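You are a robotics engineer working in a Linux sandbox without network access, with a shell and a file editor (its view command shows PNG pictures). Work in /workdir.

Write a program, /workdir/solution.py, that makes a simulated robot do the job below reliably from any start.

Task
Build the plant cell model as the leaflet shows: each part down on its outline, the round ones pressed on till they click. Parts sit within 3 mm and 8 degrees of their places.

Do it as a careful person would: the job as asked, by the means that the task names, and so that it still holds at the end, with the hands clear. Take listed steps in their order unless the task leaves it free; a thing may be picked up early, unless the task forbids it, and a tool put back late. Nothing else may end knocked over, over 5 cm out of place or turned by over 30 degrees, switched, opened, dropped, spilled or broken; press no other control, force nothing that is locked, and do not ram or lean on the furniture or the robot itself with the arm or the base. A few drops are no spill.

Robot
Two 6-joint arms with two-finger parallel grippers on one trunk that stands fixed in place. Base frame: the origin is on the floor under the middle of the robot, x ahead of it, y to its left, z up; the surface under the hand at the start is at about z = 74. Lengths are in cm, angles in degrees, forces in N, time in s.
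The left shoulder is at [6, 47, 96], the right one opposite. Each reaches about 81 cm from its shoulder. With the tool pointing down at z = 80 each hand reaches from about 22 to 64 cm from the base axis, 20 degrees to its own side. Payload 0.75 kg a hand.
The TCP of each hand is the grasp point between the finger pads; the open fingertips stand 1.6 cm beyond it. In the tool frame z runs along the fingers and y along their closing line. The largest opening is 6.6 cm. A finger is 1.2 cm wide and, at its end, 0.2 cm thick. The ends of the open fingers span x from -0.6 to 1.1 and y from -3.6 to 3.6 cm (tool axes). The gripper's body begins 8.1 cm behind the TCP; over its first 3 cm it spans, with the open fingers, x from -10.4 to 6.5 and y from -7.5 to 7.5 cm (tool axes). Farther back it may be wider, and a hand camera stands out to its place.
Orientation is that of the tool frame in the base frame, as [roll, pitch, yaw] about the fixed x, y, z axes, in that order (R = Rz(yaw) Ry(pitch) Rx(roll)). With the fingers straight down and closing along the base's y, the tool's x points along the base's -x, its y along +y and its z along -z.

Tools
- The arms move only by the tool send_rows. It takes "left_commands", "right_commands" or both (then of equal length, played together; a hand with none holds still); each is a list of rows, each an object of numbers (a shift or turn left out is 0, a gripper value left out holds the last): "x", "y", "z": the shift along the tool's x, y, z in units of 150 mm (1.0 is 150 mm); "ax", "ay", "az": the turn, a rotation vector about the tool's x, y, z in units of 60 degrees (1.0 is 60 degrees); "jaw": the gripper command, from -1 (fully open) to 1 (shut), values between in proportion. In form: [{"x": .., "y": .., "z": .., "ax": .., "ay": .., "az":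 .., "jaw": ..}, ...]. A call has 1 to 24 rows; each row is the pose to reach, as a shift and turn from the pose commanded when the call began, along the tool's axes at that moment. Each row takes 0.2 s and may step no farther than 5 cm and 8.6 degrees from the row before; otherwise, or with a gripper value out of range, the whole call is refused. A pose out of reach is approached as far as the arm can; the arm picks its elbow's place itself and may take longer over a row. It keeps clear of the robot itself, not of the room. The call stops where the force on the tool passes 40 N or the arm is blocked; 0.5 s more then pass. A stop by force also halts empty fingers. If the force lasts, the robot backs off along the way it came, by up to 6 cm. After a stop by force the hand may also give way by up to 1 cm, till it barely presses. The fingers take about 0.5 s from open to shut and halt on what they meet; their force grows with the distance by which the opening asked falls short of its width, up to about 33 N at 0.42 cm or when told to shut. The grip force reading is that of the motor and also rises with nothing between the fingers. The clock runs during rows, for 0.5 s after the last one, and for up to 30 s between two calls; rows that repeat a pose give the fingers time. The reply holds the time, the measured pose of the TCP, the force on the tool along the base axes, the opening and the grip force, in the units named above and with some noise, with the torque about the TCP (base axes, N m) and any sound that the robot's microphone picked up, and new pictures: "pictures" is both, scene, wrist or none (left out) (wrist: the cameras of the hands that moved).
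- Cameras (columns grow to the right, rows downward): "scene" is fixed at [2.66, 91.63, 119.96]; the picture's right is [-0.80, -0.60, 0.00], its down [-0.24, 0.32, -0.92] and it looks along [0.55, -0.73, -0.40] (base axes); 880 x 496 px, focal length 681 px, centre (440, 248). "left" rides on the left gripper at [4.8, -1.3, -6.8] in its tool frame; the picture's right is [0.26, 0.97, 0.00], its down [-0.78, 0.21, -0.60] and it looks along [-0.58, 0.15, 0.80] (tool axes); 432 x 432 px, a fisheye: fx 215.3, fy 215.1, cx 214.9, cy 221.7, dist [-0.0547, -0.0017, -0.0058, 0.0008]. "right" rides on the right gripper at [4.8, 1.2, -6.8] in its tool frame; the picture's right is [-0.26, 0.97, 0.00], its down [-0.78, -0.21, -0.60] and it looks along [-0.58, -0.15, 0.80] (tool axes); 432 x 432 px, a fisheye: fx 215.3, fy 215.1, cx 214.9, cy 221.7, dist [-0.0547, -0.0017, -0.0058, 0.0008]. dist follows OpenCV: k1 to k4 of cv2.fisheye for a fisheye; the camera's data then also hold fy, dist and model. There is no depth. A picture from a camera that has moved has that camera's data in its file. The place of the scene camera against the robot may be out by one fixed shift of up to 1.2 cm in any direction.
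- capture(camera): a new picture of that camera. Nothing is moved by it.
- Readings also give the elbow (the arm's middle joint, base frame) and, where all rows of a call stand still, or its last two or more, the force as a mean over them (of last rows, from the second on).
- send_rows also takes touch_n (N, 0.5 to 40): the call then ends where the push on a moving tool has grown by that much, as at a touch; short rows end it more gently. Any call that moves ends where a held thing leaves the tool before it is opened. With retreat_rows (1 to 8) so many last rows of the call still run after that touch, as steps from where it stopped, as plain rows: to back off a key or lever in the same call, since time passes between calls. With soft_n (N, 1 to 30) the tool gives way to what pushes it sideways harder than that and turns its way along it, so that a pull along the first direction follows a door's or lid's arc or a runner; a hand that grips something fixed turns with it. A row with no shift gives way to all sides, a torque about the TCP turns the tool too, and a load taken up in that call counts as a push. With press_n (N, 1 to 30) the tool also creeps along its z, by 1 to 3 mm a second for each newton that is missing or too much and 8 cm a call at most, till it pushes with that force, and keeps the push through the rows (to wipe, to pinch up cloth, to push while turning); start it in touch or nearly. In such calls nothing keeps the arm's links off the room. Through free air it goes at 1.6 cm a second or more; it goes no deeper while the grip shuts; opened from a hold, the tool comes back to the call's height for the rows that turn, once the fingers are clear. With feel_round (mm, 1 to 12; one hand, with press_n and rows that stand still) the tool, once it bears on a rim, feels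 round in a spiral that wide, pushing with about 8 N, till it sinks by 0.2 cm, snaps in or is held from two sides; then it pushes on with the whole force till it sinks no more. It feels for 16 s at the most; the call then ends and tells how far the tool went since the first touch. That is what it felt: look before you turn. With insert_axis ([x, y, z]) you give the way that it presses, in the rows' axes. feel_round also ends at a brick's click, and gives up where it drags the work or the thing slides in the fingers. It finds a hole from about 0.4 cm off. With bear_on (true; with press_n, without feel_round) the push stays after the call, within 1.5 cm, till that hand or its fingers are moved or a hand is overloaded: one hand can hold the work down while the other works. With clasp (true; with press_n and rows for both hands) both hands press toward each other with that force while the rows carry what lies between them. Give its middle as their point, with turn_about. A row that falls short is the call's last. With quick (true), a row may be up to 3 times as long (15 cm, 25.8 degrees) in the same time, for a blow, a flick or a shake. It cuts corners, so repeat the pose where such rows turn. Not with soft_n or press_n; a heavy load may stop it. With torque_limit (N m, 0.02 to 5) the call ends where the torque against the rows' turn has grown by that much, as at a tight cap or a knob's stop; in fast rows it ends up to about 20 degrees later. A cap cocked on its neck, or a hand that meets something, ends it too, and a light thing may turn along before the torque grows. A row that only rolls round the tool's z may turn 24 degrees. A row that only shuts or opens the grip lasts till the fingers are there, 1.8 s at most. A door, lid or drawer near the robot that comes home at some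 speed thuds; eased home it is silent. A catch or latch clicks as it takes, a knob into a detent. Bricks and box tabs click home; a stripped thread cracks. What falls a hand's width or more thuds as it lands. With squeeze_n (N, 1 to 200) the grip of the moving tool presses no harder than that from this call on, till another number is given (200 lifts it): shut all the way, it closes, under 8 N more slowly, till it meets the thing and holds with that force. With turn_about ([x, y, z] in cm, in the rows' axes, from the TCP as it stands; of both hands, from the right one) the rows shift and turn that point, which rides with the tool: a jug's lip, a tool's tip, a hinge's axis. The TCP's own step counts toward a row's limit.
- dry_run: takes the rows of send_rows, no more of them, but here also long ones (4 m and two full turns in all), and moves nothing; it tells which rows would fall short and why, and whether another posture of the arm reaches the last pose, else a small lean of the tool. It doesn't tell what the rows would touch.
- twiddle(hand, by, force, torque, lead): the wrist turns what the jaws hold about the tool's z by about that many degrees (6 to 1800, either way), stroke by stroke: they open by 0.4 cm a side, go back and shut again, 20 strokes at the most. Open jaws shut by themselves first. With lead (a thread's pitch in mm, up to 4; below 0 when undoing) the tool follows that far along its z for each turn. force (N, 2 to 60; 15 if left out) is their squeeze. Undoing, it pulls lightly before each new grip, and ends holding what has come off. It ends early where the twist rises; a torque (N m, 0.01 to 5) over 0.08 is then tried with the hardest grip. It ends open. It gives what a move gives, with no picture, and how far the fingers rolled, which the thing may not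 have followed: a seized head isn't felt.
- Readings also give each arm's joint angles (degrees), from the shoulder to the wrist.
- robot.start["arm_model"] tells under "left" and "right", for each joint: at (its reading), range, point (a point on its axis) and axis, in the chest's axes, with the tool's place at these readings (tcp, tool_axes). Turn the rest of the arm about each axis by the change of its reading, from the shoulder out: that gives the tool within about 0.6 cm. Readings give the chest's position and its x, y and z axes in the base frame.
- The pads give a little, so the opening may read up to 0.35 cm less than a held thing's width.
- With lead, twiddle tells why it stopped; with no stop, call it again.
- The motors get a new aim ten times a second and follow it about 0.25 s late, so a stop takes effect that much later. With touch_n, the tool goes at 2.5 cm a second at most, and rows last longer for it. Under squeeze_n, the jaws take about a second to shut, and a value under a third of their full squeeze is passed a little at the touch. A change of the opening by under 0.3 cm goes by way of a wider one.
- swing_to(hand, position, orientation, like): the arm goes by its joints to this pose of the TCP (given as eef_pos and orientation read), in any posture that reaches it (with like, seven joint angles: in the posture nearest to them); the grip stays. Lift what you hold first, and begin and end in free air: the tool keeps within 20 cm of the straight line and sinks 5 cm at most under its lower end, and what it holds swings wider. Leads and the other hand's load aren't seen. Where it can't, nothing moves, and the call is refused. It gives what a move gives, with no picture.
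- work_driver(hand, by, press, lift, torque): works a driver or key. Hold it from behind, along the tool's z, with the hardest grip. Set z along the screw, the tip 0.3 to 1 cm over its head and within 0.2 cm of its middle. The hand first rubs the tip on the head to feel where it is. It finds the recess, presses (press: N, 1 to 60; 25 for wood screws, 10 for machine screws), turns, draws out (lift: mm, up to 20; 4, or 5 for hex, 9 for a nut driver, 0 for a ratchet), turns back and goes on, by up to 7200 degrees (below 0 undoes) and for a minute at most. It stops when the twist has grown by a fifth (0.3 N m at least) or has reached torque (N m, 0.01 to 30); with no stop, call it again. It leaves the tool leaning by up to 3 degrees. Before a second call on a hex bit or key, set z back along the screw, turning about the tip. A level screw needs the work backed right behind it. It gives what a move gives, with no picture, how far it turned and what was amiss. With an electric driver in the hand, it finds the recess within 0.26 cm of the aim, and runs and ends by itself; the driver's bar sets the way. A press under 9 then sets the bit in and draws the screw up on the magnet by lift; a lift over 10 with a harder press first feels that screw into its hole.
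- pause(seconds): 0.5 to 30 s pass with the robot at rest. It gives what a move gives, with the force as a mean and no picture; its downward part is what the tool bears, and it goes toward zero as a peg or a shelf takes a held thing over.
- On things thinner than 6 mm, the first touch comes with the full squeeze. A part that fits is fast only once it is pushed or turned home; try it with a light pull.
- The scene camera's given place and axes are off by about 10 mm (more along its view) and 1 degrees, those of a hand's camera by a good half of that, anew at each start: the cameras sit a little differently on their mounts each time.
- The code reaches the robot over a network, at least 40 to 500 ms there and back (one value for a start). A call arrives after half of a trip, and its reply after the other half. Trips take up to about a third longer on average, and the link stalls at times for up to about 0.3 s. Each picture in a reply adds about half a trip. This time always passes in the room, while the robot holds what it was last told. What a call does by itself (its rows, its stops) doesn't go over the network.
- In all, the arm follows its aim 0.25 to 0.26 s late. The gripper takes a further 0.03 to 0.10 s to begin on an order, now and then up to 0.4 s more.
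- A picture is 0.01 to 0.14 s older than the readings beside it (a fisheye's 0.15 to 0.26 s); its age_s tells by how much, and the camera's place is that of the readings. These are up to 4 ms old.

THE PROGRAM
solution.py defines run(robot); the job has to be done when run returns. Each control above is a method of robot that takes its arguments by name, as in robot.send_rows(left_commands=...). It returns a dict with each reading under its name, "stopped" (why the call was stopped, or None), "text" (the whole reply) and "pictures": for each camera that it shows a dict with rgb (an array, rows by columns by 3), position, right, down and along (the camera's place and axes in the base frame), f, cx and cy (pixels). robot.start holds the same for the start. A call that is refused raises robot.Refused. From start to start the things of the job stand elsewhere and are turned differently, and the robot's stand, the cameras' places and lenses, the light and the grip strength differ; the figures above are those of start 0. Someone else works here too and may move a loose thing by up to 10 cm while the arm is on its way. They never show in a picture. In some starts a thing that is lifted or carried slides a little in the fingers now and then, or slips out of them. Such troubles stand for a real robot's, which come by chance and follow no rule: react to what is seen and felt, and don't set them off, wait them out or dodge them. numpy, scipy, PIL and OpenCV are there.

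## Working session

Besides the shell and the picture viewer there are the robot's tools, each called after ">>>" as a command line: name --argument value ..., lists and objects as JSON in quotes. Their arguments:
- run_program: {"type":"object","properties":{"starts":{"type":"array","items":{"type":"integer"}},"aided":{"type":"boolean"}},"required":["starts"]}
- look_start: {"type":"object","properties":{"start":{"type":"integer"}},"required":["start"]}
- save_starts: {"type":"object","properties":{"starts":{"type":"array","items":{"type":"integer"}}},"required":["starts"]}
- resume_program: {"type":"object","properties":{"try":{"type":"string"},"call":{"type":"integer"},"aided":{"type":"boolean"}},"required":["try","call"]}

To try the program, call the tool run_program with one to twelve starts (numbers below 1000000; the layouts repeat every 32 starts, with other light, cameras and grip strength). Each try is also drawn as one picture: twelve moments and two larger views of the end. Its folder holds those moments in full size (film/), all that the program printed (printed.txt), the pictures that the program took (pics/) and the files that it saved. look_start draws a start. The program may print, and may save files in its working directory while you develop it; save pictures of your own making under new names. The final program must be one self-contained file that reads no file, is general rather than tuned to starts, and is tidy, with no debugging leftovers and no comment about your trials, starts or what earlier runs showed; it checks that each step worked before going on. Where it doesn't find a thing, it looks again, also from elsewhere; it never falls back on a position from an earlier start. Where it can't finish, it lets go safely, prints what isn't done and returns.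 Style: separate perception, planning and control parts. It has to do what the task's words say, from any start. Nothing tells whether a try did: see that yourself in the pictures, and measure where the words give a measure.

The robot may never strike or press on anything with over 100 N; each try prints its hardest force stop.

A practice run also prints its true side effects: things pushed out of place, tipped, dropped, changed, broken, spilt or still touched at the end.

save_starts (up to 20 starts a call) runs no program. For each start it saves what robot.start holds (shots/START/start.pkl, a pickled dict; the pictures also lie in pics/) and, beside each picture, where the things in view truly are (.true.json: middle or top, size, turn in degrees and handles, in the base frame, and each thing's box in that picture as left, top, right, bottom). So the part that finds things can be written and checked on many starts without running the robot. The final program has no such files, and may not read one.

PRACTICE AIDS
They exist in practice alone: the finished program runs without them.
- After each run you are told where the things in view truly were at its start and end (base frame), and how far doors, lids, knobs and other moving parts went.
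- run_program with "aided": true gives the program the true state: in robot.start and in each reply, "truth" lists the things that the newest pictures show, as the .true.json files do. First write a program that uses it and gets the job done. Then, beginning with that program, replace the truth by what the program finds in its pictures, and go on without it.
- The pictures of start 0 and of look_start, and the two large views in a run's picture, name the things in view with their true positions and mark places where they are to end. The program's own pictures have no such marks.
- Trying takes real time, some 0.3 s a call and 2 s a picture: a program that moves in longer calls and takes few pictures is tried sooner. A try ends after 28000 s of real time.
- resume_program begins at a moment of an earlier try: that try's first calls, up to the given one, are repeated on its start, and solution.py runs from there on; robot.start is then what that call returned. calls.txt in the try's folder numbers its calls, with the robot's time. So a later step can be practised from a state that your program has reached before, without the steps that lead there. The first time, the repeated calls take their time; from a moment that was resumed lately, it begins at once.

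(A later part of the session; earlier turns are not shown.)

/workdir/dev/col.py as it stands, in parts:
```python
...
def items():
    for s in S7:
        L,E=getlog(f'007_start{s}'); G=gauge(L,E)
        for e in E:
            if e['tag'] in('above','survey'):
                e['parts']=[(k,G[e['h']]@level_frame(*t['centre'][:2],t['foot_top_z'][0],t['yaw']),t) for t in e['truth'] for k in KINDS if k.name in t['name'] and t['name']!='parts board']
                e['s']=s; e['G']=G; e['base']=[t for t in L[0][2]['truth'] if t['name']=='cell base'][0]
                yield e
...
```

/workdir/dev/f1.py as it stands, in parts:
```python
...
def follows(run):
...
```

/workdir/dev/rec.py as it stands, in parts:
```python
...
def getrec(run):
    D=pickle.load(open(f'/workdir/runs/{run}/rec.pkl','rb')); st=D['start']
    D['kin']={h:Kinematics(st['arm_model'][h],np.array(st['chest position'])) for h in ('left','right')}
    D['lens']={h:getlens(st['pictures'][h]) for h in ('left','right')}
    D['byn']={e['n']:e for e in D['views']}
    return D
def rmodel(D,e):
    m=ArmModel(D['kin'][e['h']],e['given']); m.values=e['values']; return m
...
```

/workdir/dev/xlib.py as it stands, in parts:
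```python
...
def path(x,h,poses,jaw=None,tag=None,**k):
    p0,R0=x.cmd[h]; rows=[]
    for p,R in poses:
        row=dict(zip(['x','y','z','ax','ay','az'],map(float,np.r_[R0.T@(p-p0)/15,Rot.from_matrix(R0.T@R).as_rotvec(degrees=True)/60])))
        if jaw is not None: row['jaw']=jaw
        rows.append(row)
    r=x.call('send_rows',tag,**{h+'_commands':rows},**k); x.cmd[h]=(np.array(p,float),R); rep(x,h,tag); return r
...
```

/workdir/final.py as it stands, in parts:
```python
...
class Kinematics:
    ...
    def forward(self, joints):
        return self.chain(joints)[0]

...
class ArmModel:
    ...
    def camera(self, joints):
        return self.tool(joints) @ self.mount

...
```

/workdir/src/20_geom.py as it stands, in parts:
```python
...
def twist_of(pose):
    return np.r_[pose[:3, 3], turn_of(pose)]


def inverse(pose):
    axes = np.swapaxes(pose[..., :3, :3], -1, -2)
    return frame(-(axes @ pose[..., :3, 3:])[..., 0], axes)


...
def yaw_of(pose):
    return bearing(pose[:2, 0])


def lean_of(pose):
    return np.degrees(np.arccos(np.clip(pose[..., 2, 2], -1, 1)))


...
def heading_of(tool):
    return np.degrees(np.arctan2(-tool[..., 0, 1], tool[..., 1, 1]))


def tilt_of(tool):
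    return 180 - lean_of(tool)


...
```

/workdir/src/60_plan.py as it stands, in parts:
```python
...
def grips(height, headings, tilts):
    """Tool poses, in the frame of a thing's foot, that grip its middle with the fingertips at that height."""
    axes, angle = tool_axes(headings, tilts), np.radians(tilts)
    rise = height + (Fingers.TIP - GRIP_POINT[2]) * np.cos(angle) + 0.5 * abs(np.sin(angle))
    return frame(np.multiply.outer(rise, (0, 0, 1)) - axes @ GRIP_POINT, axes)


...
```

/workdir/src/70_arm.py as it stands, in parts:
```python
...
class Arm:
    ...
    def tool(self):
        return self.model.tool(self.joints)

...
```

```bash
cd /workdir && ls runs | tail -12; cut -c1-170 runs/009_start6/log.txt | head -70
```

```text
007_start2
007_start3
007_start6
007_start9
008_start11
008_start12
008_start2
008_start4
009_start12
009_start2
009_start4
009_start6
  43   90 base (52.2,-18.3,76.00 y88 l0) sights 8 worst [0.33 0.36 0.69]
  43   90    starch (45.2,-48.1,74.19 y-1 l0)0.94 (83.1,12.8,74.39 y-1 l0)0.85 (86.0,-37.2,74.21 y0 l0)0.66 (83.3,2.8,74.30 y-0 l0)0.56 (11.3,-68.6,74.31 y0 l0)0.51 (71.1
  43   90    vesicl (51.7,-61.7,74.11 y0 l0)1.00 (45.4,29.5,74.18 y0 l0)0.94
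  43   90    yellow (33.0,3.1,73.98 y13 l0)0.69 (35.0,4.5,74.21 y20 l0)0.47
  43   90    teal r (60.8,12.7,74.25 y98 l0)1.00
  43   90    golgi  (24.9,-37.7,74.16 y88 l0)1.00
  43   90    mitoch (36.5,25.3,74.13 y55 l0)1.00 (30.5,-9.4,74.25 y121 l0)0.82 (34.0,-24.6,74.24 y108 l0)0.76 (79.6,8.5,74.29 y-23 l0)0.74 (36.7,-23.6,74.05 y106 l0)0.50 
  43   90    chloro (60.0,-42.1,74.14 y6 l0)1.00 (35.7,-33.6,74.16 y27 l0)1.00 (26.8,11.1,74.21 y45 l0)1.00
  43   90    nucleu (67.1,7.8,74.03 y6 l0)0.88
  43   90    nucleo (54.9,6.0,74.18 y-6 l0)1.00 (79.3,17.0,74.32 y0 l0)0.38
  43   90    vacuol (57.2,-51.6,74.54 y-5 l0)1.00
  43   90 pull 17.7 right ['chloroplast', 'mitochondrion', 'mitochondrion', 'mitochondrion']
  43   90 TAKE chloroplast right (35.7,-33.6,74.16 y27 l0) h27 t0 skew 0 gap 4.1 cost 3.0
  48  129     stand _surround [-0.01 -0.   -0.    0.53] 0.99 (35.8,-33.4,74.00 y28 l0) TRUE [35.6, -33.4] z74.0 y-153 l0
  50  132     stand _close_on [ 0.03  0.01 -0.03 -0.32] 1.00 (35.9,-33.4,73.97 y28 l0) TRUE [35.6, -33.3] z74.0 y-153 l0
  51  133   held [0.26 0.01 2.3 ] gap 2.01
  51  133 SET (36.0,-40.0,74.00 y15 l0) h15 t0
  55  140 TAKE mitochondrion right (30.5,-9.4,74.25 y121 l0) h121 t0 skew 0 gap 3.7 cost 3.0
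  57  146 SETBACK take the mitochondrion isn't where it was
  57  146 pull 17.7 right ['mitochondrion', 'mitochondrion', 'mitochondrion', 'mitochondrion']
  57  146 TAKE mitochondrion right (33.0,-8.2,74.08 y124 l0) h-56 t0 skew 0 gap 3.7 cost 3.0
  62  159     stand _surround [-0.05  0.1  -0.05  0.14] 0.96 (33.0,-8.2,74.08 y124 l0) TRUE [32.6, -8.2] z74.0 y-56 l0
  64  161     stand _close_on [-0.02 -0.01  0.    0.14] 0.96 (33.1,-8.2,74.08 y124 l0) TRUE [32.7, -8.2] z74.0 y-56 l0
  65  163   held [0.3  0.01 2.24] gap 1.62
  65  163 SET (26.0,2.0,74.00 y-165 l0) h15 t0
  69  173 TAKE mitochondrion right (34.0,-24.6,74.24 y108 l0) h108 t0 skew 0 gap 3.7 cost 3.5
  71  178 SETBACK take the mitochondrion isn't where it was
  71  178 pull 17.7 right ['mitochondrion']
  71  178 TAKE mitochondrion right (36.9,-23.4,73.99 y104 l0) h104 t0 skew 0 gap 3.7 cost 3.5
  75  186     stand _surround [-0.01  0.03 -0.02 -0.16] 0.97 (37.0,-23.4,74.00 y103 l0) TRUE [36.6, -23.4] z74.0 y-77 l0
  77  188     stand _close_on [-0.01  0.01  0.01  0.03] 0.96 (36.9,-23.5,74.01 y103 l0) TRUE [36.6, -23.4] z74.0 y-77 l0
  78  190   held [0.24 0.01 2.14] gap 1.63
  78  190 SET (46.0,-40.0,74.60 y15 l0) h15 t0
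  85  206 SETBACK pull_base the cell base isn't where it was
  85  206 pull 19.2 right []
  95  223 pulled (37.0,-19.8,76.00 y87 l0)
  95  223 TAKE starch grain right (45.2,-48.1,74.19 y-1 l0) h-1 t0 skew 0 gap 4.2 cost 1.3
 100  231     stand _surround [ 0.04  0.04  0.05 -1.11] 0.83 (44.5,-47.9,74.77 y-2 l0) TRUE [44.3, -47.8] z74.6 y106 l0
 102  234     stand _close_on [-0.09  0.1   0.16 -0.17] 0.83 (44.4,-47.8,74.93 y-1 l0) TRUE [44.3, -47.8] z74.6 y106 l0
 103  235   held [0.41 0.1  1.79] gap 2.08
 103  235 FIT 0 h87 t0
 105  240     inhand [ 0.02 -0.03 -0.05  0.12 -0.18 -0.  ] 0.90
 105  240     sight [-0.05  0.05  2.91  0.17 -0.05 -0.12] 415 0.97
 107  242     inhand [ 0.02 -0.   -0.02  0.13 -0.09 -0.  ] 1.00
 107  242     sight [-0.29  0.2   0.97  0.19  0.11 -0.21] 365 0.97
 108  244     down [-0.18  0.1   0.47] [4.9, 4.1, -0.8]
 109  246     push [-0.22  0.11  0.39] [7.4, 6.5, 6.0]
 110  247    ! send_rows  snap
 110  247     press 6 [-0.18  0.08  0.3 ] [8.7, 9.4, -0.1]
 111  247     inhand [ 0.03 -0.01 -0.03  0.12 -0.1   0.  ] 1.00
 111  247     sight [-0.13  0.06  0.28 -0.27 -0.6   0.26] 349 0.95
 114  250     stand _check_sl [-0.04  0.01  0.12  0.16] 0.92 (33.1,-23.3,76.17 y87 l0) TRUE [32.8, -23.2] z76.0 y-167 l0 slot[ 0.04 -0.04] -73
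 114  250   OK
 114  250 TAKE vesicle right (51.7,-61.7,74.11 y0 l0) h0 t0 skew 0 gap 3.6 cost 0.0
 118  258     stand _surround [-0.02  0.02  0.06  0.32] 1.00 (51.7,-61.8,74.05 y0 l0) TRUE [51.5, -61.7] z74.0 y-4 l0
 120  259     stand _surround [ 0.1  -0.01 -0.02 -0.5 ] 1.00 (51.8,-61.9,74.03 y-0 l0) TRUE [51.5, -61.7] z74.0 y-4 l0
 122  261     stand _surround [ 0.    0.   -0.01 -0.68] 1.00 (51.8,-61.9,74.02 y-1 l0) TRUE [51.5, -61.7] z74.0 y-4 l0
 124  263     stand _close_on [-0.07  0.01  0.    0.01] 0.97 (51.7,-61.8,74.03 y0 l0) TRUE [51.5, -61.7] z74.0 y-5 l0
 125  265   held [0.37 0.01 1.98] gap 1.49
 125  265 FIT 1 h147 t0
 128  273     inhand [-0.01 -0.    0.02  0.13  0.05  0.01] 0.88
 128  273     sight [ 0.08 -0.01  3.04  0.18  0.07  0.06] 424 0.93
 130  275     inhand [-0.   -0.01  0.01  0.06 -0.03 -0.01] 0.84
 130  275     sight [-0.17  0.33  0.97  0.26 -0.26 -0.25] 341 0.91
 131  277     down [-0.18  0.15  0.7 ] [0.8, 0.4, 7.3]
 132  278     push [-0.19  0.14  0.7 ] [9.6, 5.3, 13.1]
 133  285    ! send_rows stopped in row 1 (right hand): it sank and bears again, or is held from two sides; the commanded pose is now the measured one snap
 133  285     FEEL [-0.01  0.02  0.04] [-0.7, -0.3, 3.5] 6.800000000000011 ['the right tool went since the first touch: [-0.02, 0.22, -0.68]']
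 134  285     inhand [ 0.01  0.    0.01  0.    0.02 -0.01] 0.88
 134  285     sight [-0.03 -0.01  0.03  0.68  0.28  0.13] 315 0.91
```

```bash
cd /workdir && cat dev/x1.py; ls runs/009_start6; python3 - <<'E'
import json
t=json.load(open('/workdir/shots/6/pics/000_scene.true.json')) if __import__('os').path.exists('/workdir/shots/6/pics/000_scene.true.json') else None
print(type(t)); 
for x in (t if isinstance(t,list) else t.get('things',t)): print(x)
E
```

```text
# experiment: tolerance and searches
import random
rng=random.Random(5)
def _wiggle(arm,centre,r0,r1,force):
    cmds=[]; last=arm.joints
    for k in range(1,11):
        a=k*45 if k<9 else 360; r=r0+(r1-r0)*min(k/4,1) if k<9 else r1*(10-k)/2
        q=arm.model.joints(shifted(centre,r*heading_vector(a)))
        sag,fr=arm._sag(q); tq=-force*np.degrees(arm.kinematics.jacobian(q)[2])/100
        cmds.append(q-sag+tq/arm.STIFFNESS+fr*np.clip((q-last)/0.04,-1,1)*(1,.5,.5,1,1,1)+fr*np.sign(tq)*(0,.5,.5,0,0,0)); last=q
    return arm._play(cmds)
def fit(self,load,slot,pose):
    arm,place=load.arm,inverse(self.bench.base)@pose
    R.p('FIT',SLOTS.index(slot),_tool(load.tool_for(pose)))
    self.carry(load,raised(pose,3.2)); goal=self._sight_slot(load,place); arm.sounds.clear()
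    rel=lambda:twist_of(inverse(goal)@load.pose)[:3]
    F=lambda:R.last[arm.side+'_wrist_force']
    for attempt in range(4):
        mode=(SLOTS.index(slot)+R.start_par)%2
        off=heading_vector(rng.uniform(0,360))*(0.3 if attempt==0 else 0)
        for _ in range(2):
            arm.move(load.tool_for(shifted(raised(goal,self.HOVER),off)),step=0.8); goal=self._sight_slot(load,place)
            if apart(load.pose,shifted(goal,off))<0.12: break
        arm.move(load.tool_for(shifted(raised(goal,0.35),off)),step=0.3); R.p('    down',rel(),F())
        arm.push(3); R.p('    push',rel(),F())
        if rel()[2]>0.4:
            if mode:
                t0=R.clock
                arm._send([np.zeros(6)],press_n=10,feel_round=5,insert_axis=(arm.read_pose[:3,:3].T@(0,0,-1)).tolist())
                R.p('    FEEL',rel(),F(),R.clock-t0,[l for l in R.last['text'].split('\n') if 'fe' in l or 'touch' in l or 'press' in l][:3])
                arm.aim=arm.kinematics.forward(arm.joints-arm._sag(arm.joints)[0]); arm.aim_known=False
            else:
                centre=arm.tool
                for r0,r1 in((0,.15),(.1,.28),(.2,.4)):
                    _wiggle(arm,centre,r0,r1,3); R.p('    WIGGLE',r1,rel(),F())
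                    if rel()[2]<0.4: break
        if rel()[2]<0.4 and slot.kind.round:
            for f in(6,12,18):
                if arm.sounds[-1:]!=['snap']: arm.push(f); R.p('    press',f,rel(),F())
        goal=self._sight_slot(load,place)
        if rel()[2]<0.3 and (arm.sounds[-1:]==['snap'] or not slot.kind.round): break
        if not arm.aim_known:
            arm.move(raised(arm.tool,3)); arm.swing(raised(arm.tool,1)); goal=self._sight_slot(load,place)
    self.release(load); self._check_slot(arm,slot); R.p('  OK')
Handling.fit=fit
_r2=run
def run(robot):
    Rec.start_par=int(robot.start['left_eef_pos'][0]*100)%2
    _r2(robot)
calls.txt
film
film.png
log.txt
pics
printed.txt
rec.pkl
solution.py
<class 'dict'>
{'name': 'cell base', 'centre': [51.8, -18.3, 75.3], 'size': [30.0, 22.0, 2.7], 'yaw': 87.0, 'tilt': 0, 'foot_top_z': [74.0, 76.7], 'box': [390, 220, 594, 327]}
{'name': 'blue vacuole', 'centre': [57.0, -51.5, 75.9], 'size': [9.6, 5.2, 2.6], 'yaw': -5.0, 'tilt': 0, 'foot_top_z': [74.6, 77.2], 'box': [589, 192, 632, 222]}
{'name': 'green chloroplast', 'centre': [35.6, -33.4, 74.9], 'size': [4.0, 2.1, 1.8], 'yaw': -153.0, 'tilt': 0, 'foot_top_z': [74.0, 75.8], 'box': [616, 275, 643, 292]}
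{'name': 'green chloroplast', 'centre': [28.1, 12.3, 74.9], 'size': [4.0, 2.1, 1.8], 'yaw': 47.0, 'tilt': 0, 'foot_top_z': [74.0, 75.8], 'box': [395, 411, 429, 434]}
{'name': 'green chloroplast', 'centre': [59.5, -42.0, 75.5], 'size': [4.0, 2.1, 1.8], 'yaw': 5.0, 'tilt': 0, 'foot_top_z': [74.6, 76.4], 'box': [556, 209, 575, 224]}
{'name': 'orange mitochondrion', 'centre': [37.4, 26.7, 74.9], 'size': [3.3, 1.7, 1.8], 'yaw': 57.0, 'tilt': 0, 'foot_top_z': [74.0, 75.8], 'box': [253, 416, 283, 437]}
{'name': 'orange mitochondrion', 'centre': [36.6, -23.4, 74.9], 'size': [3.3, 1.7, 1.8], 'yaw': -77.0, 'tilt': 0, 'foot_top_z': [74.0, 75.8], 'box': [571, 291, 588, 309]}
{'name': 'orange mitochondrion', 'centre': [32.6, -8.2, 74.9], 'size': [3.3, 1.7, 1.8], 'yaw': -56.0, 'tilt': 0, 'foot_top_z': [74.0, 75.8], 'box': [513, 334, 528, 358]}
{'name': 'pink golgi body', 'centre': [24.6, -37.4, 74.9], 'size': [4.7, 2.7, 1.9], 'yaw': 88.0, 'tilt': 0, 'foot_top_z': [74.0, 75.9], 'box': [691, 294, 711, 305]}
{'name': 'teal reticulum', 'centre': [62.1, 15.2, 75.5], 'size': [5.7, 2.2, 1.9], 'yaw': -80.0, 'tilt': 0, 'foot_top_z': [74.6, 76.5], 'box': [261, 290, 296, 315]}
{'name': 'yellow reticulum', 'centre': [34.7, 4.7, 74.9], 'size': [4.4, 1.9, 1.8], 'yaw': -160.0, 'tilt': 0, 'foot_top_z': [74.0, 75.8], 'box': [420, 359, 450, 384]}
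{'name': 'purple nucleus', 'centre': [68.7, 10.6, 75.4], 'size': [5.0, 5.0, 2.9], 'yaw': -161.0, 'tilt': 0, 'foot_top_z': [74.0, 76.9], 'box': [274, 266, 306, 292]}
{'name': 'red vesicle', 'centre': [46.1, 31.4, 74.9], 'size': [1.6, 1.6, 1.8], 'yaw': -112.0, 'tilt': 0, 'foot_top_z': [74.0, 75.8], 'box': [199, 394, 214, 411]}
{'name': 'red vesicle', 'centre': [51.5, -61.7, 74.9], 'size': [1.6, 1.6, 1.8], 'yaw': -4.0, 'tilt': 0, 'foot_top_z': [74.0, 75.8], 'box': [662, 203, 671, 214]}
{'name': 'white starch grain', 'centre': [44.3, -47.8, 75.6], 'size': [2.2, 2.2, 2.0], 'yaw': 106.0, 'tilt': 0, 'foot_top_z': [74.6, 76.6], 'box': [641, 230, 655, 244]}
{'name': 'black nucleolus', 'centre': [56.4, 8.4, 75.4], 'size': [1.8, 1.8, 1.7], 'yaw': -30.0, 'tilt': 0, 'foot_top_z': [74.6, 76.3], 'box': [329, 299, 342, 313]}
```

```bash
cd /workdir/dev && cat > c1.py <<'E'
from rec import *
D=getrec(sys.argv[1])
for e in D['views'][:19]:
    m=rmodel(D,e); T=m.tool(e['joints']); b=[n for n in e['notes'] if n[0]=='base']
    tb=[t for t in e['truth'] or [] if 'base' in t['name']]
    s=''
    if b:
        B=m.camera(e['joints'])@b[-1][1]; s=f"base {B[:3,3]} y{yaw_of(B):.1f} l{lean_of(B):.1f} hits {b[-1][2]} {b[-1][3]:.2f}"
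    print(e['n'],e['h'],e['by'][0],T[:3,3],s, tb and (tb[0]['centre'],tb[0]['yaw']))
for h in('left','right'): print(h,[e for e in D['views'] if e['h']==h][-1]['values'])
E
python3 c1.py 009_start6; sed -n 70,200p ../runs/009_start6/log.txt | cut -c1-150 | grep -n -i -A8 golgi | head -60
```

```text
5 right _tour [ 38.13 -10.01  95.11]  ([51.8, -18.3, 75.3], 87.0)
7 right _tour [ 54.05 -21.87  94.66]  ([51.8, -18.3, 75.3], 87.0)
9 right _tour [ 62.11 -43.96  94.97]  ([51.8, -18.3, 75.3], 87.0)
11 right _tour [ 37.88 -46.01  94.81]  ([51.8, -18.3, 75.3], 87.0)
14 left _tour [37.79  9.97 94.72]  ([51.8, -18.3, 75.3], 87.0)
16 left _tour [54.16 21.92 94.79]  ([51.8, -18.3, 75.3], 87.0)
18 left _tour [62.04 44.06 95.24]  ([51.8, -18.3, 75.3], 87.0)
20 left _tour [38.05 46.07 94.88]  ([51.8, -18.3, 75.3], 87.0)
23 left _calibrate [38.08  1.59 83.62] base [ 50.52 -19.23  75.69] y82.9 l5.7 hits 127 0.89 ([51.8, -18.3, 75.3], 87.0)
25 left _calibrate [37.57  2.44 89.77] base [ 51.46 -19.03  75.79] y83.6 l5.6 hits 245 0.97 ([51.8, -18.3, 75.3], 87.0)
27 left _calibrate [41.42 -8.54 84.86] base [ 48.94 -20.44  76.04] y83.9 l0.3 hits 295 0.94 ([51.8, -18.3, 75.3], 87.0)
29 left _calibrate [36.01 -0.01 83.68] base [ 49.36 -20.54  76.08] y84.7 l0.5 hits 114 1.00 ([51.8, -18.3, 75.3], 87.0)
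31 left _calibrate [39.36 -5.16 85.79] base [ 49.57 -20.21  76.03] y84.8 l0.7 hits 378 0.95 ([51.8, -18.3, 75.3], 87.0)
35 right _calibrate [ 45.63 -22.48  83.92] base [ 51.94 -17.93  75.58] y90.2 l1.4 hits 618 0.96 ([51.8, -18.3, 75.3], 87.0)
37 right _calibrate [ 49.23 -19.87  89.82] base [ 52.63 -18.67  75.97] y90.5 l0.6 hits 661 0.95 ([51.8, -18.3, 75.3], 87.0)
39 right _calibrate [ 48.59 -20.38  84.96] base [ 52.07 -18.42  75.89] y89.4 l1.2 hits 612 0.91 ([51.8, -18.3, 75.3], 87.0)
41 right _calibrate [ 48.75 -20.54  83.87] base [ 51.99 -18.43  76.03] y87.5 l0.1 hits 537 0.99 ([51.8, -18.3, 75.3], 87.0)
43 right _calibrate [ 48.78 -20.53  85.84] base [ 52.19 -18.31  76.02] y87.6 l0.1 hits 696 0.99 ([51.8, -18.3, 75.3], 87.0)
46 right take [ 35.93 -33.5   80.26]  ([55.3, -19.5, 75.3], 87.0)
left [ 0.   -0.03 -0.05  5.93  0.52  0.46  0.    0.   -0.   -0.02  0.01  0.    0.19  0.01 -0.13 -0.11  0.29  0.16]
right [ 0.    0.03  0.04 -0.49 -0.96  2.93  0.   -0.    0.01 -0.02 -0.07 -0.    0.57  0.06 -0.4   0.13 -0.34 -0.2 ]
```

```bash
cd /workdir/dev && grep -n -i -A7 'TAKE golgi' ../runs/009_start6/log.txt | cut -c1-150 | head -30; cat > c2.py <<'E'
from rec import *
D=getrec(sys.argv[1]); a,b=int(sys.argv[2]),int(sys.argv[3])
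e=[e for e in D['views'] if e['n']>=a][0]; m=rmodel(D,e); h=e['h']
for i in range(a,b+1):
    n,k,r=D['calls'][i-1]
    if n=='capture': continue
    print(i,n,len(k.get(h+'_commands',[])),r[h+'_eef_pos'],r[h+'_joint angles'],r[h+'_wrist_force'],r.get('stopped'),{x:y for x,y in r.items() if not x.startswith(('left','right','chest','clock','stopped'))})
E
python3 c2.py 009_start6 $(grep -i -m1 'TAKE golgi' ../runs/009_start6/log.txt | awk '{print $1+1, $1+10}')
```

```text
341: 454  775 TAKE golgi body right (24.9,-37.7,74.16 y88 l0) h88 t10 skew 0 gap 4.7 cost 2.4
342- 459  782     stand _surround [-0.2   0.08  0.31 -2.38] 0.95 (24.9,-37.5,74.02 y88 l0) TRUE [24.6, -37.4] z74.0 y88 l0
343- 461  784     stand _surround [ 0.01 -0.01  0.   -0.39] 0.84 (24.9,-37.5,74.02 y88 l0) TRUE [24.6, -37.4] z74.0 y88 l0
344- 463  786     stand _surround [-0.02  0.    0.01 -0.14] 0.87 (24.9,-37.5,74.03 y88 l0) TRUE [24.6, -37.4] z74.0 y88 l0
345- 465  788 SETBACK take the fingers didn't get round the golgi body
346: 465  788 TAKE golgi body right (24.9,-37.5,74.03 y88 l0) h73 t20 skew -15 gap 5.0 cost 3.9
347- 470  795     stand _surround [-0.09  0.07  0.28 -1.86] 0.86 (24.9,-37.5,74.03 y88 l0) TRUE [24.6, -37.4] z74.0 y88 l0
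348- 472  796     stand _surround [ 0.01  0.05  0.03 -0.01] 0.86 (24.8,-37.5,74.06 y88 l0) TRUE [24.6, -37.4] z74.0 y88 l0
349- 474  798     stand _surround [-0.02  0.01 -0.   -0.26] 0.86 (24.8,-37.5,74.05 y87 l0) TRUE [24.6, -37.4] z74.0 y88 l0
350- 476  801 SETBACK take the fingers didn't get round the golgi body
351: 476  801 TAKE golgi body right (24.8,-37.5,74.05 y87 l0) h87 t20 skew 0 gap 4.7 cost 5.6
352- 481  806     stand _surround [-0.07  0.1   0.26 -1.84] 0.94 (24.9,-37.4,74.01 y88 l0) TRUE [24.6, -37.4] z74.0 y88 l0
353- 483  808     stand _surround [0.01 0.02 0.05 0.15] 0.92 (24.8,-37.4,74.06 y88 l0) TRUE [24.6, -37.4] z74.0 y88 l0
354- 485  810     stand _surround [-0.01  0.01  0.01  0.18] 0.89 (24.8,-37.4,74.08 y88 l0) TRUE [24.6, -37.4] z74.0 y88 l0
355- 487  813 SETBACK take the fingers didn't get round the golgi body
356: 487  813 TAKE golgi body right (24.8,-37.4,74.08 y88 l0) h-2 t10 skew 90 gap 6.6 cost 6.7
357- 492  822     stand _surround [-0.   -0.01 -0.05 -0.09] 0.95 (24.8,-37.5,74.05 y88 l0) TRUE [24.6, -37.4] z74.0 y88 l0
358- 494  824     stand _surround [0.01 0.   0.03 0.11] 0.94 (24.8,-37.5,74.08 y88 l0) TRUE [24.6, -37.4] z74.0 y88 l0
359- 496  826     stand _surround [ 0.04  0.02  0.01 -0.03] 0.97 (24.8,-37.4,74.08 y88 l0) TRUE [24.6, -37.4] z74.0 y88 l0
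360- 498  829 SETBACK take the fingers didn't get round the golgi body
361: 498  829 TAKE golgi body right (24.8,-37.4,74.08 y88 l0) h58 t20 skew -30 gap 5.6 cost 7.3
362- 503  837     stand _surround [ 0.    0.06  0.09 -0.04] 0.89 (24.8,-37.4,74.07 y88 l0) TRUE [24.6, -37.4] z74.0 y88 l0
363- 505  839     stand _surround [-0.03  0.   -0.   -0.16] 0.92 (24.8,-37.5,74.06 y88 l0) TRUE [24.6, -37.4] z74.0 y88 l0
364- 507  840     stand _surround [ 0.   -0.01  0.02  0.02] 0.86 (24.8,-37.5,74.09 y88 l0) TRUE [24.6, -37.4] z74.0 y88 l0
365- 509  843 SETBACK take the fingers didn't get round the golgi body
366: 509  843 TAKE golgi body right (24.8,-37.5,74.09 y88 l0) h-77 t10 skew 15 gap 5.0 cost 7.8
367- 515  854     stand _surround [-0.    0.   -0.   -0.45] 0.96 (24.8,-37.4,74.05 y88 l0) TRUE [24.6, -37.4] z74.0 y88 l0
368- 517  856     stand _surround [-0.    0.01 -0.    0.4 ] 0.97 (24.8,-37.4,74.05 y88 l0) TRUE [24.6, -37.4] z74.0 y88 l0
369- 519  858     stand _surround [-0.01 -0.02 -0.01 -0.11] 0.97 (24.9,-37.4,74.04 y88 l0) TRUE [24.6, -37.4] z74.0 y88 l0
370- 521  861 SETBACK take the fingers didn't get round the golgi body
455 send_rows 13 [24.6, -37.44, 80.49] [34.8, 2.7, 0.0, 145.6, -12.7, 39.2, -45.2] [-0.2, -1.6, -0.5] None {}
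457 send_rows 5 [24.74, -36.89, 79.01] [36.0, 6.7, 0.0, 145.2, -14.1, 35.9, -45.6] [4.8, 4.2, -4.0] None {}
458 send_rows 6 [24.69, -36.99, 76.86] [35.9, 11.7, 0.0, 145.8, -16.4, 30.6, -42.8] [3.6, 2.7, 6.9] None {}
460 send_rows 4 [24.1, -37.6, 76.75] [35.5, 11.7, 0.0, 146.5, -15.9, 31.1, -41.2] [1.8, -0.6, -4.0] None {}
462 send_rows 4 [24.13, -37.59, 76.76] [35.5, 11.7, 0.0, 146.4, -16.0, 31.1, -40.6] [1.9, 0.7, -2.0] None {}
464 send_rows 1 [24.13, -37.59, 76.76] [35.5, 11.7, 0.0, 146.5, -16.0, 31.1, -40.6] [1.5, 1.0, -2.6] None {}
```

```bash
cd /workdir/dev && cat > c3.py <<'E'
from rec import *
D=getrec('009_start6')
print(D['kin']['right'].limits)
for n in (459,461,463,470,472,474,492,494,496):
    e=D['byn'][n]; m=rmodel(D,e); T=m.tool(e['joints']); P=[x for x in e['notes'] if x[0]=='standing'][0][3]
    g=inverse(P)@T; want=grips(.65,heading_of(g),tilt_of(T))
    r=D['calls'][n-2][2]
    print(n,e['joints'],r['right_joint angles'],twist_of(inverse(want)@g)[:3],D['kin']['right'].forward(e['joints'])[:3,3],r['right_eef_pos'])
E
python3 c3.py
```

```text
[[-175.  175.]
 [-104.   70.]
 [   2.  178.]
 [-175.  175.]
 [-105.  126.]
 [-175.  175.]]
459 [ 35.97  11.64 145.77 -16.4   30.59 -42.78] [35.9, 11.7, 0.0, 145.8, -16.4, 30.6, -42.8] [-0.6  -0.09 -0.31] [ 24.69 -36.99  76.86] [24.69, -36.99, 76.86]
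461 [ 35.44  11.69 146.5  -15.92  31.09 -41.22] [35.5, 11.7, 0.0, 146.5, -15.9, 31.1, -41.2] [ 0.03  0.53 -0.3 ] [ 24.1  -37.6   76.75] [24.1, -37.6, 76.75]
463 [ 35.44  11.66 146.49 -16.    31.06 -40.57] [35.5, 11.7, 0.0, 146.4, -16.0, 31.1, -40.6] [ 0.01  0.49 -0.3 ] [ 24.13 -37.59  76.76] [24.13, -37.59, 76.76]
470 [ 38.98  18.04 138.7  -16.71  43.37 -23.92] [39.0, 18.0, 0.0, 138.7, -16.7, 43.5, -24.0] [-0.39  0.33  0.14] [ 24.39 -37.2   76.59] [24.39, -37.2, 76.59]
472 [ 38.4   18.   138.69 -15.92  43.91 -23.27] [38.4, 18.0, 0.0, 138.7, -16.0, 44.0, -23.2] [-0.18  0.37  0.03] [ 24.24 -37.4   76.65] [24.24, -37.4, 76.65]
474 [ 38.46  18.01 138.65 -15.99  44.13 -23.16] [38.5, 18.0, 0.0, 138.7, -16.1, 44.1, -23.1] [-0.18  0.38 -0.  ] [ 24.22 -37.43  76.68] [24.22, -37.43, 76.68]
492 [ 22.5   11.73 143.38   7.29  36.22  15.48] [22.5, 11.7, 0.0, 143.3, 7.3, 36.3, 15.4] [-0.11 -0.26 -0.88] [ 24.57 -37.71  77.4 ] [24.57, -37.7, 77.4]
494 [ 22.57  12.12 143.16   7.14  36.07  15.55] [22.6, 12.2, 0.0, 143.1, 7.2, 36.1, 15.5] [-0.18 -0.23 -0.72] [ 24.66 -37.68  77.28] [24.66, -37.67, 77.28]
496 [ 22.53  12.17 143.45   7.19  36.47  15.93] [22.5, 12.2, 0.0, 143.5, 7.2, 36.5, 15.8] [ 0.14 -0.43 -0.74] [ 24.3  -37.82  77.25] [24.3, -37.81, 77.25]
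```

```bash
cd /workdir/dev && cat f1.py
```

```text
from rec import *
def follows(run):
    D=getrec(run); aim={}; last={}; out=[]
    for i,(n,k,r) in enumerate(D['calls']):
        if n=='swing_to':
            h=k['hand']; aim[h]=frame(k['position'],Rotation.from_euler('xyz',k['orientation'],degrees=True).as_matrix())
        elif n=='send_rows':
            h='left' if 'left_commands' in k else 'right'; rows=k[h+'_commands']; kin=D['kin'][h]
            if aim.get(h) is not None:
                P=[aim[h]@twist(np.array([w[a] for a in('x','y','z','ax','ay','az')])*(15,15,15,60,60,60)) for w in rows]
                C=np.array([kin.inverse(p) for p in P]); aim[h]=P[-1]
                read=frame(r[h+'_eef_pos'],Rotation.from_euler('xyz',r[h+'_orientation'],degrees=True).as_matrix()); q=kin.inverse(read)
                if r.get('stopped'): aim[h]=None
                elif len(rows)>=4 and len(rows)<24 and h in last:
                    tgt=C[-1]+Arm.SAG*kin.leverage(q)
                    out.append(dict(i=i+1,h=h,q=q,tgt=tgt,lead=C[-2]-C[-1],cmd=C[-2],lev=kin.leverage(q),dq=tgt-last[h],err=read[:3,3]-kin.forward(tgt)[:3,3],F=r[h+'_wrist_force'],n=len(rows),z=read[2,3]))
        else: continue
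        last[h]=D['kin'][h].inverse(frame(r[h+'_eef_pos'],Rotation.from_euler('xyz',r[h+'_orientation'],degrees=True).as_matrix()))
    return out
if __name__=='__main__':
  for run in sys.argv[1:]:
    O=follows(run)
    for h in('left','right'):
        o=[e for e in O if e['h']==h and e['z']>78.6]
        print(run,h,len(o),'rms',np.sqrt(np.mean([e['err']**2 for e in o],0)))
        for j in range(6):
            u=[e for e in o if abs(e['lead'][j])>.15 and np.sign(e['lead'][j])==np.sign(e['dq'][j])]
            s=np.array([np.sign(e['lead'][j]) for e in u]); L=np.array([e['lev'][j] for e in u]); y=np.array([e['q'][j]-e['cmd'][j] for e in u]); dq=np.array([abs(e['dq'][j]) for e in u])
            A=np.c_[L,-s,-s*abs(L)] if j in(1,2) else np.c_[L*(j in(3,4)),-s]
            w=np.ones(len(y))
            for _ in range(5): c=np.linalg.lstsq(A*w[:,None],y*w,rcond=None)[0]; res=y-A@c; w=1/np.sqrt(1+(res/.15)**2)
            print('   j',j+1,len(u),c,'res',np.round(np.median(abs(res)),3),np.round(res.std(),3),'small-move overshoot',np.round(np.median((res*s)[dq<.4]),2) if (dq<.4).any() else '', (dq<.4).sum())
```

```bash
cd /workdir/dev && cat > f2.py <<'E'
from f1 import *
import matplotlib; matplotlib.use('Agg'); import matplotlib.pyplot as plt
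runs=['008_start11','008_start12','008_start2','008_start4','009_start12','009_start2','009_start4','009_start6']
ALL={r:follows(r) for r in runs}; pickle.dump(ALL,open('/tmp/fol.pkl','wb'))
E
python3 f2.py 2>&1 | tail -3 || true; python3 - <<'E'
import os; print(os.path.exists('/tmp/fol.pkl'))
E
```

```text
    import matplotlib; matplotlib.use('Agg'); import matplotlib.pyplot as plt
    ^^^^^^^^^^^^^^^^^
ModuleNotFoundError: No module named 'matplotlib'
False
```

```bash
cd /workdir/dev && cat > f2.py <<'E'
from f1 import *
runs=['008_start11','008_start12','008_start2','008_start4','009_start12','009_start2','009_start4','009_start6']
if not os.path.exists('/tmp/fol.pkl'): pickle.dump({r:follows(r) for r in runs},open('/tmp/fol.pkl','wb'))
ALL=pickle.load(open('/tmp/fol.pkl','rb'))
def rob(A,y,sc=.12):
    w=np.ones(len(y))
    for _ in range(8): c=np.linalg.lstsq(A*w[:,None],y*w,rcond=None)[0]; res=y-A@c; w=1/np.sqrt(1+(res/sc)**2)
    return c,res
for j in (0,1,2,3,4,5):
  for r in runs+['all']:
    o=[e for rr in (runs if r=='all' else [r]) for e in ALL[rr] if e['z']>78.6 and abs(e['lead'][j])>.15 and np.sign(e['lead'][j])==np.sign(e['dq'][j]) and abs(e['dq'][j])>.6]
    q=np.radians([e['q'] for e in o]); s=np.array([np.sign(e['lead'][j]) for e in o]); L=np.array([e['lev'][j] for e in o]); y=np.array([e['q'][j]-e['cmd'][j] for e in o])
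    up=np.sin(q[:,1]+.196); fo=np.sin(q[:,1]+q[:,2])
    A=np.c_[L,-s,-s*abs(L)] if j in(1,2) else np.c_[L*(j in(3,4)),-s]
    c,res=rob(A,y)
    txt=f"j{j+1} {r:12s} {len(y):4d} {c} {np.median(abs(res)):.3f} {np.percentile(abs(res),90):.3f}"
    if j in(1,2):
        A=np.c_[L,up,fo,0*L+1,-s,-s*L,-s*up,-s*fo]; c,res=rob(A,y); txt+=f" | {c} {np.median(abs(res)):.3f} {np.percentile(abs(res),90):.3f}"
    if j in (1,2) or r=='all': print(txt)
E
python3 f2.py
```

```text
j1 all           369 [0.   0.15] 0.097 0.643
j2 008_start11    99 [1.42 0.08 1.11] 0.139 0.686 | [ 0.8   0.81  0.1  -0.09  0.53  1.05 -0.31 -0.13] 0.130 0.703
j2 008_start12    42 [1.44 0.7  0.48] 0.113 0.319 | [ 3.33 -1.67 -0.67 -0.06  1.27 -0.03  0.83 -0.77] 0.090 0.380
j2 008_start2     47 [1.52 0.53 0.71] 0.154 0.463 | [ 2.25 -1.17 -0.33  0.52  1.39 -0.43  1.48 -0.89] 0.108 0.408
j2 008_start4    101 [1.54 0.17 1.09] 0.202 0.537 | [ 4.81 -1.33 -3.45  0.77 -0.17 -2.36  1.46  3.04] 0.185 0.557
j2 009_start12    80 [1.4  0.36 0.8 ] 0.160 0.511 | [ 3.28 -1.41  0.63 -1.38  1.27 -1.63  2.01 -0.  ] 0.125 0.475
j2 009_start2    129 [1.52 0.29 1.04] 0.171 0.460 | [ 3.76 -3.04  0.11  0.    1.08 -2.34  3.76 -0.29] 0.157 0.501
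j2 009_start4     81 [ 3.55 -2.48  5.97] 2.167 8.313 | [-45.45  33.78  42.67 -14.28  -1.22 -50.27  34.45  34.13] 1.572 8.161
j2 009_start6    118 [1.55 0.19 1.19] 0.174 1.255 | [ 1.42  0.61  1.32 -1.47  0.52  1.58 -0.52 -0.31] 0.205 0.868
j2 all           697 [1.49 0.33 0.94] 0.195 0.920 | [ 2.47 -0.94 -0.22 -0.07  0.57 -0.66  1.38  0.36] 0.197 0.912
j3 008_start11    89 [ 0.5  -0.12  0.53] 0.215 2.869 | [-1.04  0.79  1.13 -0.19  0.15 -0.77  0.68  0.41] 0.253 2.787
j3 008_start12    38 [ 0.44 -0.17  0.69] 0.212 0.445 | [-0.82 -0.18  1.53 -0.09 -0.47 -0.71 -0.51  2.2 ] 0.138 0.402
j3 008_start2     43 [ 0.23  0.99 -0.62] 0.207 0.710 | [-1.4   0.76  0.37  0.52  0.68 -1.68  1.05  0.65] 0.158 0.517
j3 008_start4    100 [0.44 0.16 0.37] 0.240 0.728 | [-4.33 -0.41  6.58 -1.16 -0.09 -2.58 -0.54  3.74] 0.166 0.746
j3 009_start12    70 [ 0.46  0.62 -0.29] 0.206 0.690 | [-3.91 -1.38  0.97  4.33  5.07 -2.42 -1.88 -1.04] 0.188 0.600
j3 009_start2    107 [0.25 0.21 0.24] 0.260 0.695 | [-1.1   0.45  0.79  0.16  0.42 -0.95  0.48  0.56] 0.262 0.709
j3 009_start4     86 [-9.19  7.31  3.43] 15.704 43.876 | [ 62.45  -6.25 -58.92 -10.8   29.35 -85.81  22.86  49.39] 5.346 37.557
j3 009_start6     93 [0.33 0.24 0.27] 0.161 0.526 | [ 0.2   0.87  0.26 -0.61  1.13  0.92  0.28 -2.06] 0.127 0.442
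j3 all           626 [0.32 0.28 0.18] 0.251 2.840 | [-0.89  0.52  0.75  0.02  0.37 -0.46  0.47  0.12] 0.254 2.793
j4 all           347 [0.31 0.18] 0.113 2.159
j5 all           697 [-0.    0.33] 0.192 2.506
j6 all           495 [0.   0.22] 0.157 1.811
```

```bash
cd /workdir/dev && cat > f3.py <<'E'
from f1 import *
ALL=pickle.load(open('/tmp/fol.pkl','rb'))
run,a,b=sys.argv[1],int(sys.argv[2]),int(sys.argv[3])
for e in ALL[run]:
    if a<=e['i']<=b: print(e['i'],f"n{e['n']:2d} z{e['z']:.1f}",'dq',e['dq'][:5],'lead',e['lead'][:5],'err',(e['q']-e['tgt'])[:5],e['err'])
E
python3 f3.py 009_start6 453 476; echo; python3 f3.py 008_start11 100 150
```

```text
453 n 6 z81.9 dq [-0.01 -5.12 -0.88  0.66  5.92] lead [ 0.   -1.04 -0.55  0.25  0.3 ] err [-0.05  0.02  0.01  0.1   0.12] [-0.05 -0.03 -0.01]
455 n13 z80.5 dq [  2.27 -21.85  40.22  -4.37 -19.64] lead [ 0.02  0.73  0.55 -0.25 -0.3 ] err [-0.02 -0.1   0.1  -0.23 -0.02] [ 0.   -0.07  0.02]
457 n 5 z79.0 dq [ 1.04  3.63 -0.03 -1.24 -3.65] lead [ 0.18  0.73 -0.52 -0.25 -0.3 ] err [ 0.08  0.28 -0.36  0.01  0.33] [ 0.07  0.07 -0.01]
458 n 6 z76.9 dq [-0.08  6.92  0.67 -3.5  -7.54] lead [-0.11  0.73  0.55 -0.25 -0.3 ] err [ 0.06 -1.94 -0.16  1.07  2.25] [-0.    0.    0.84]
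460 n 4 z76.8 dq [-0.6   1.13  0.25 -0.13 -1.4 ] lead [-0.18  0.73  0.55 -0.25 -0.3 ] err [ 0.07 -1.08  0.48  0.61  1.9 ] [-0.54 -0.43  0.42]
462 n 4 z76.8 dq [-0.1   1.11 -0.56 -0.48 -1.81] lead [-0.18  0.73 -0.55 -0.25 -0.3 ] err [ 0.11 -1.13  0.55  0.4   1.78] [-0.53 -0.43  0.42]
465 n 6 z81.2 dq [-0.01 -9.44 -0.82  3.7   9.9 ] lead [ 0.   -0.72 -0.55  0.25  0.3 ] err [ 0.03 -1.08  0.09  0.46  2.33] [-0.48 -0.35  0.49]
466 n 8 z80.9 dq [ 2.84  8.79 -7.57 -2.43  7.09] lead [ 0.18  0.76 -0.55 -0.25  0.3 ] err [ 0.39 -0.79 -0.02  0.29  2.2 ] [-0.44 -0.22  0.54]
468 n 5 z79.6 dq [ 0.1   3.36  0.29 -1.53 -5.13] lead [ 0.18  0.76  0.55 -0.25 -0.3 ] err [ 0.03 -1.    0.44  0.53  1.94] [-0.57 -0.42  0.51]
469 n 7 z76.6 dq [-0.03  7.37 -0.38 -2.51 -8.09] lead [-0.02  0.76 -0.55 -0.25 -0.3 ] err [ 0.19 -0.83  0.17  0.78  2.07] [-0.48 -0.27  0.52]
471 n 4 z76.7 dq [-0.68  0.25 -0.21  0.11 -1.31] lead [-0.18  0.76 -0.55  0.25 -0.3 ] err [ 0.1  -0.28  0.2   0.68  1.86] [-0.58 -0.39  0.29]
473 n 4 z76.7 dq [-0.02  0.19 -0.13 -0.63 -1.84] lead [-0.04  0.76 -0.55 -0.25 -0.3 ] err [ 0.08 -0.19  0.09  0.56  2.05] [-0.55 -0.42  0.3 ]
476 n 6 z81.2 dq [-0.01 -8.34 -0.37  2.12  8.37] lead [ 0.   -0.75 -0.55  0.25  0.3 ] err [ 0.05 -0.83  0.28  0.54  1.96] [-0.55 -0.35  0.48]

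101 n 7 z76.5 dq [ 0.15  4.08  1.1   0.02 -5.42] lead [ 0.14  1.2   0.55  0.03 -0.3 ] err [-0.07  0.2   0.17 -0.01  0.16] [-0.19 -0.17 -0.24]
103 n 4 z76.9 dq [ 0.1  -0.13 -0.3   0.02 -0.08] lead [ 0.18 -1.2  -0.55  0.09 -0.3 ] err [-0.01 -0.19  0.04 -0.21  0.13] [ 0.01 -0.08  0.14]
107 n21 z81.4 dq [ 24.83 -10.55   9.52   0.09   1.09] lead [ 0.18 -1.14  0.55  0.03 -0.3 ] err [-0.15 -0.2   0.61 -0.03 -0.18] [-0.09 -0.29 -0.1 ]
109 n 6 z79.5 dq [ 0.07  2.48 -0.05  0.5  -2.63] lead [ 0.15  1.14 -0.55  0.25 -0.3 ] err [-0.02  0.03 -0.1   0.32  0.22] [-0.08  0.05  0.02]
111 n 8 z78.4 dq [ 0.09  1.65  0.2  -0.6  -1.92] lead [ 0.11  1.14  0.35 -0.25 -0.3 ] err [ 0.14 -0.48  0.24 -0.12 -0.05] [-0.07  0.06  0.27]
114 n 6 z82.3 dq [-0.03 -4.55 -1.02 -0.01  5.57] lead [-0.   -1.13 -0.55 -0.03  0.3 ] err [ 0.    0.22 -0.15  0.09  0.01] [-0.    0.06 -0.11]
116 n17 z97.1 dq [-38.35 -48.98  32.92  -0.27  16.12] lead [-0.18 -0.76  0.55 -0.14  0.3 ] err [ 0.09 -0.06  0.05 -0.12  0.15] [-0.08 -0.02 -0.  ]
117 n16 z80.3 dq [ -9.9   38.89 -10.68   0.02 -28.32] lead [-0.18  0.98 -0.55  0.01 -0.3 ] err [ 0.09  0.07 -0.17 -0.01 -0.13] [ 0.15 -0.06  0.01]
119 n 8 z76.0 dq [-0.33  6.2   0.68 -0.02 -6.74] lead [-0.18  0.98  0.55 -0.03 -0.3 ] err [-0.02  0.09  0.26 -0.07  0.03] [-0.24  0.04 -0.13]
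123 n20 z80.7 dq [ 56.21  12.16 -36.53   0.21  24.45] lead [ 0.18  1.21 -0.55  0.08  0.3 ] err [-0.01  0.26 -0.01 -0.02 -0.07] [-0.01  0.04 -0.22]
125 n 6 z78.8 dq [-0.05  1.81  0.61 -0.27 -2.52] lead [-0.09  1.21  0.55 -0.25 -0.3 ] err [-0.04  0.13  0.1  -0.14  0.26] [-0.03  0.21 -0.15]
127 n 4 z78.9 dq [ 0.06 -0.11 -0.15  0.12 -0.22] lead [ 0.18 -1.21 -0.55  0.25 -0.3 ] err [-0.02  0.12 -0.29  0.08 -0.09] [ 0.09 -0.15  0.02]
129 n 4 z78.8 dq [ 0.06 -0.02  0.24 -0.14  0.19] lead [ 0.18 -0.76  0.55 -0.25  0.3 ] err [ 0.01  0.    0.12 -0.15  0.51] [-0.1   0.24 -0.05]
131 n 8 z77.7 dq [-0.02  1.45 -0.01  0.12 -2.1 ] lead [-0.02  1.21 -0.07  0.15 -0.3 ] err [ 0.06 -0.18 -0.04 -0.12  0.29] [-0.02  0.01  0.18]
135 n 6 z81.6 dq [ 0.01 -4.08 -1.05  0.03  5.13] lead [ 0.   -1.21 -0.55  0.06  0.3 ] err [ 0.02 -0.08  0.38 -0.22 -0.25] [-0.02  0.13 -0.1 ]
137 n14 z80.2 dq [-37.06 -12.61  25.9    0.75 -14.05] lead [-0.18 -1.05  0.55  0.25 -0.3 ] err [-0.12  0.01  0.74 -0.02 -0.57] [-0.27  0.2  -0.29]
139 n 7 z76.7 dq [-0.13  5.12 -0.19  0.04 -5.1 ] lead [-0.16  1.05 -0.55  0.08 -0.3 ] err [-0.15 -0.07 -0.05  0.12 -0.06] [0.1  0.05 0.07]
143 n15 z81.0 dq [ 32.02   8.82 -27.72  -0.16  18.91] lead [ 0.18  1.22 -0.55 -0.11  0.3 ] err [ 0.06 -0.11  0.35 -0.15 -0.21] [-0.07  0.09 -0.07]
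145 n 6 z79.0 dq [ 0.11  2.16  0.2  -0.16 -2.52] lead [ 0.15  1.22  0.55 -0.25 -0.3 ] err [ 0.04  0.2  -0.17 -0.08  0.57] [-0.09  0.12 -0.09]
147 n 4 z79.3 dq [-0.07 -0.03 -0.34  0.1   0.03] lead [-0.18 -1.16 -0.55  0.25  0.2 ] err [-0.05 -0.02 -0.23 -0.14  0.08] [ 0.14 -0.04  0.13]
149 n 4 z79.0 dq [ 0.13  0.01  0.46 -0.08 -0.47] lead [ 0.18  0.14  0.55 -0.25 -0.3 ] err [-0.02 -0.01  0.2  -0.2   0.16] [-0.04  0.19 -0.08]
```

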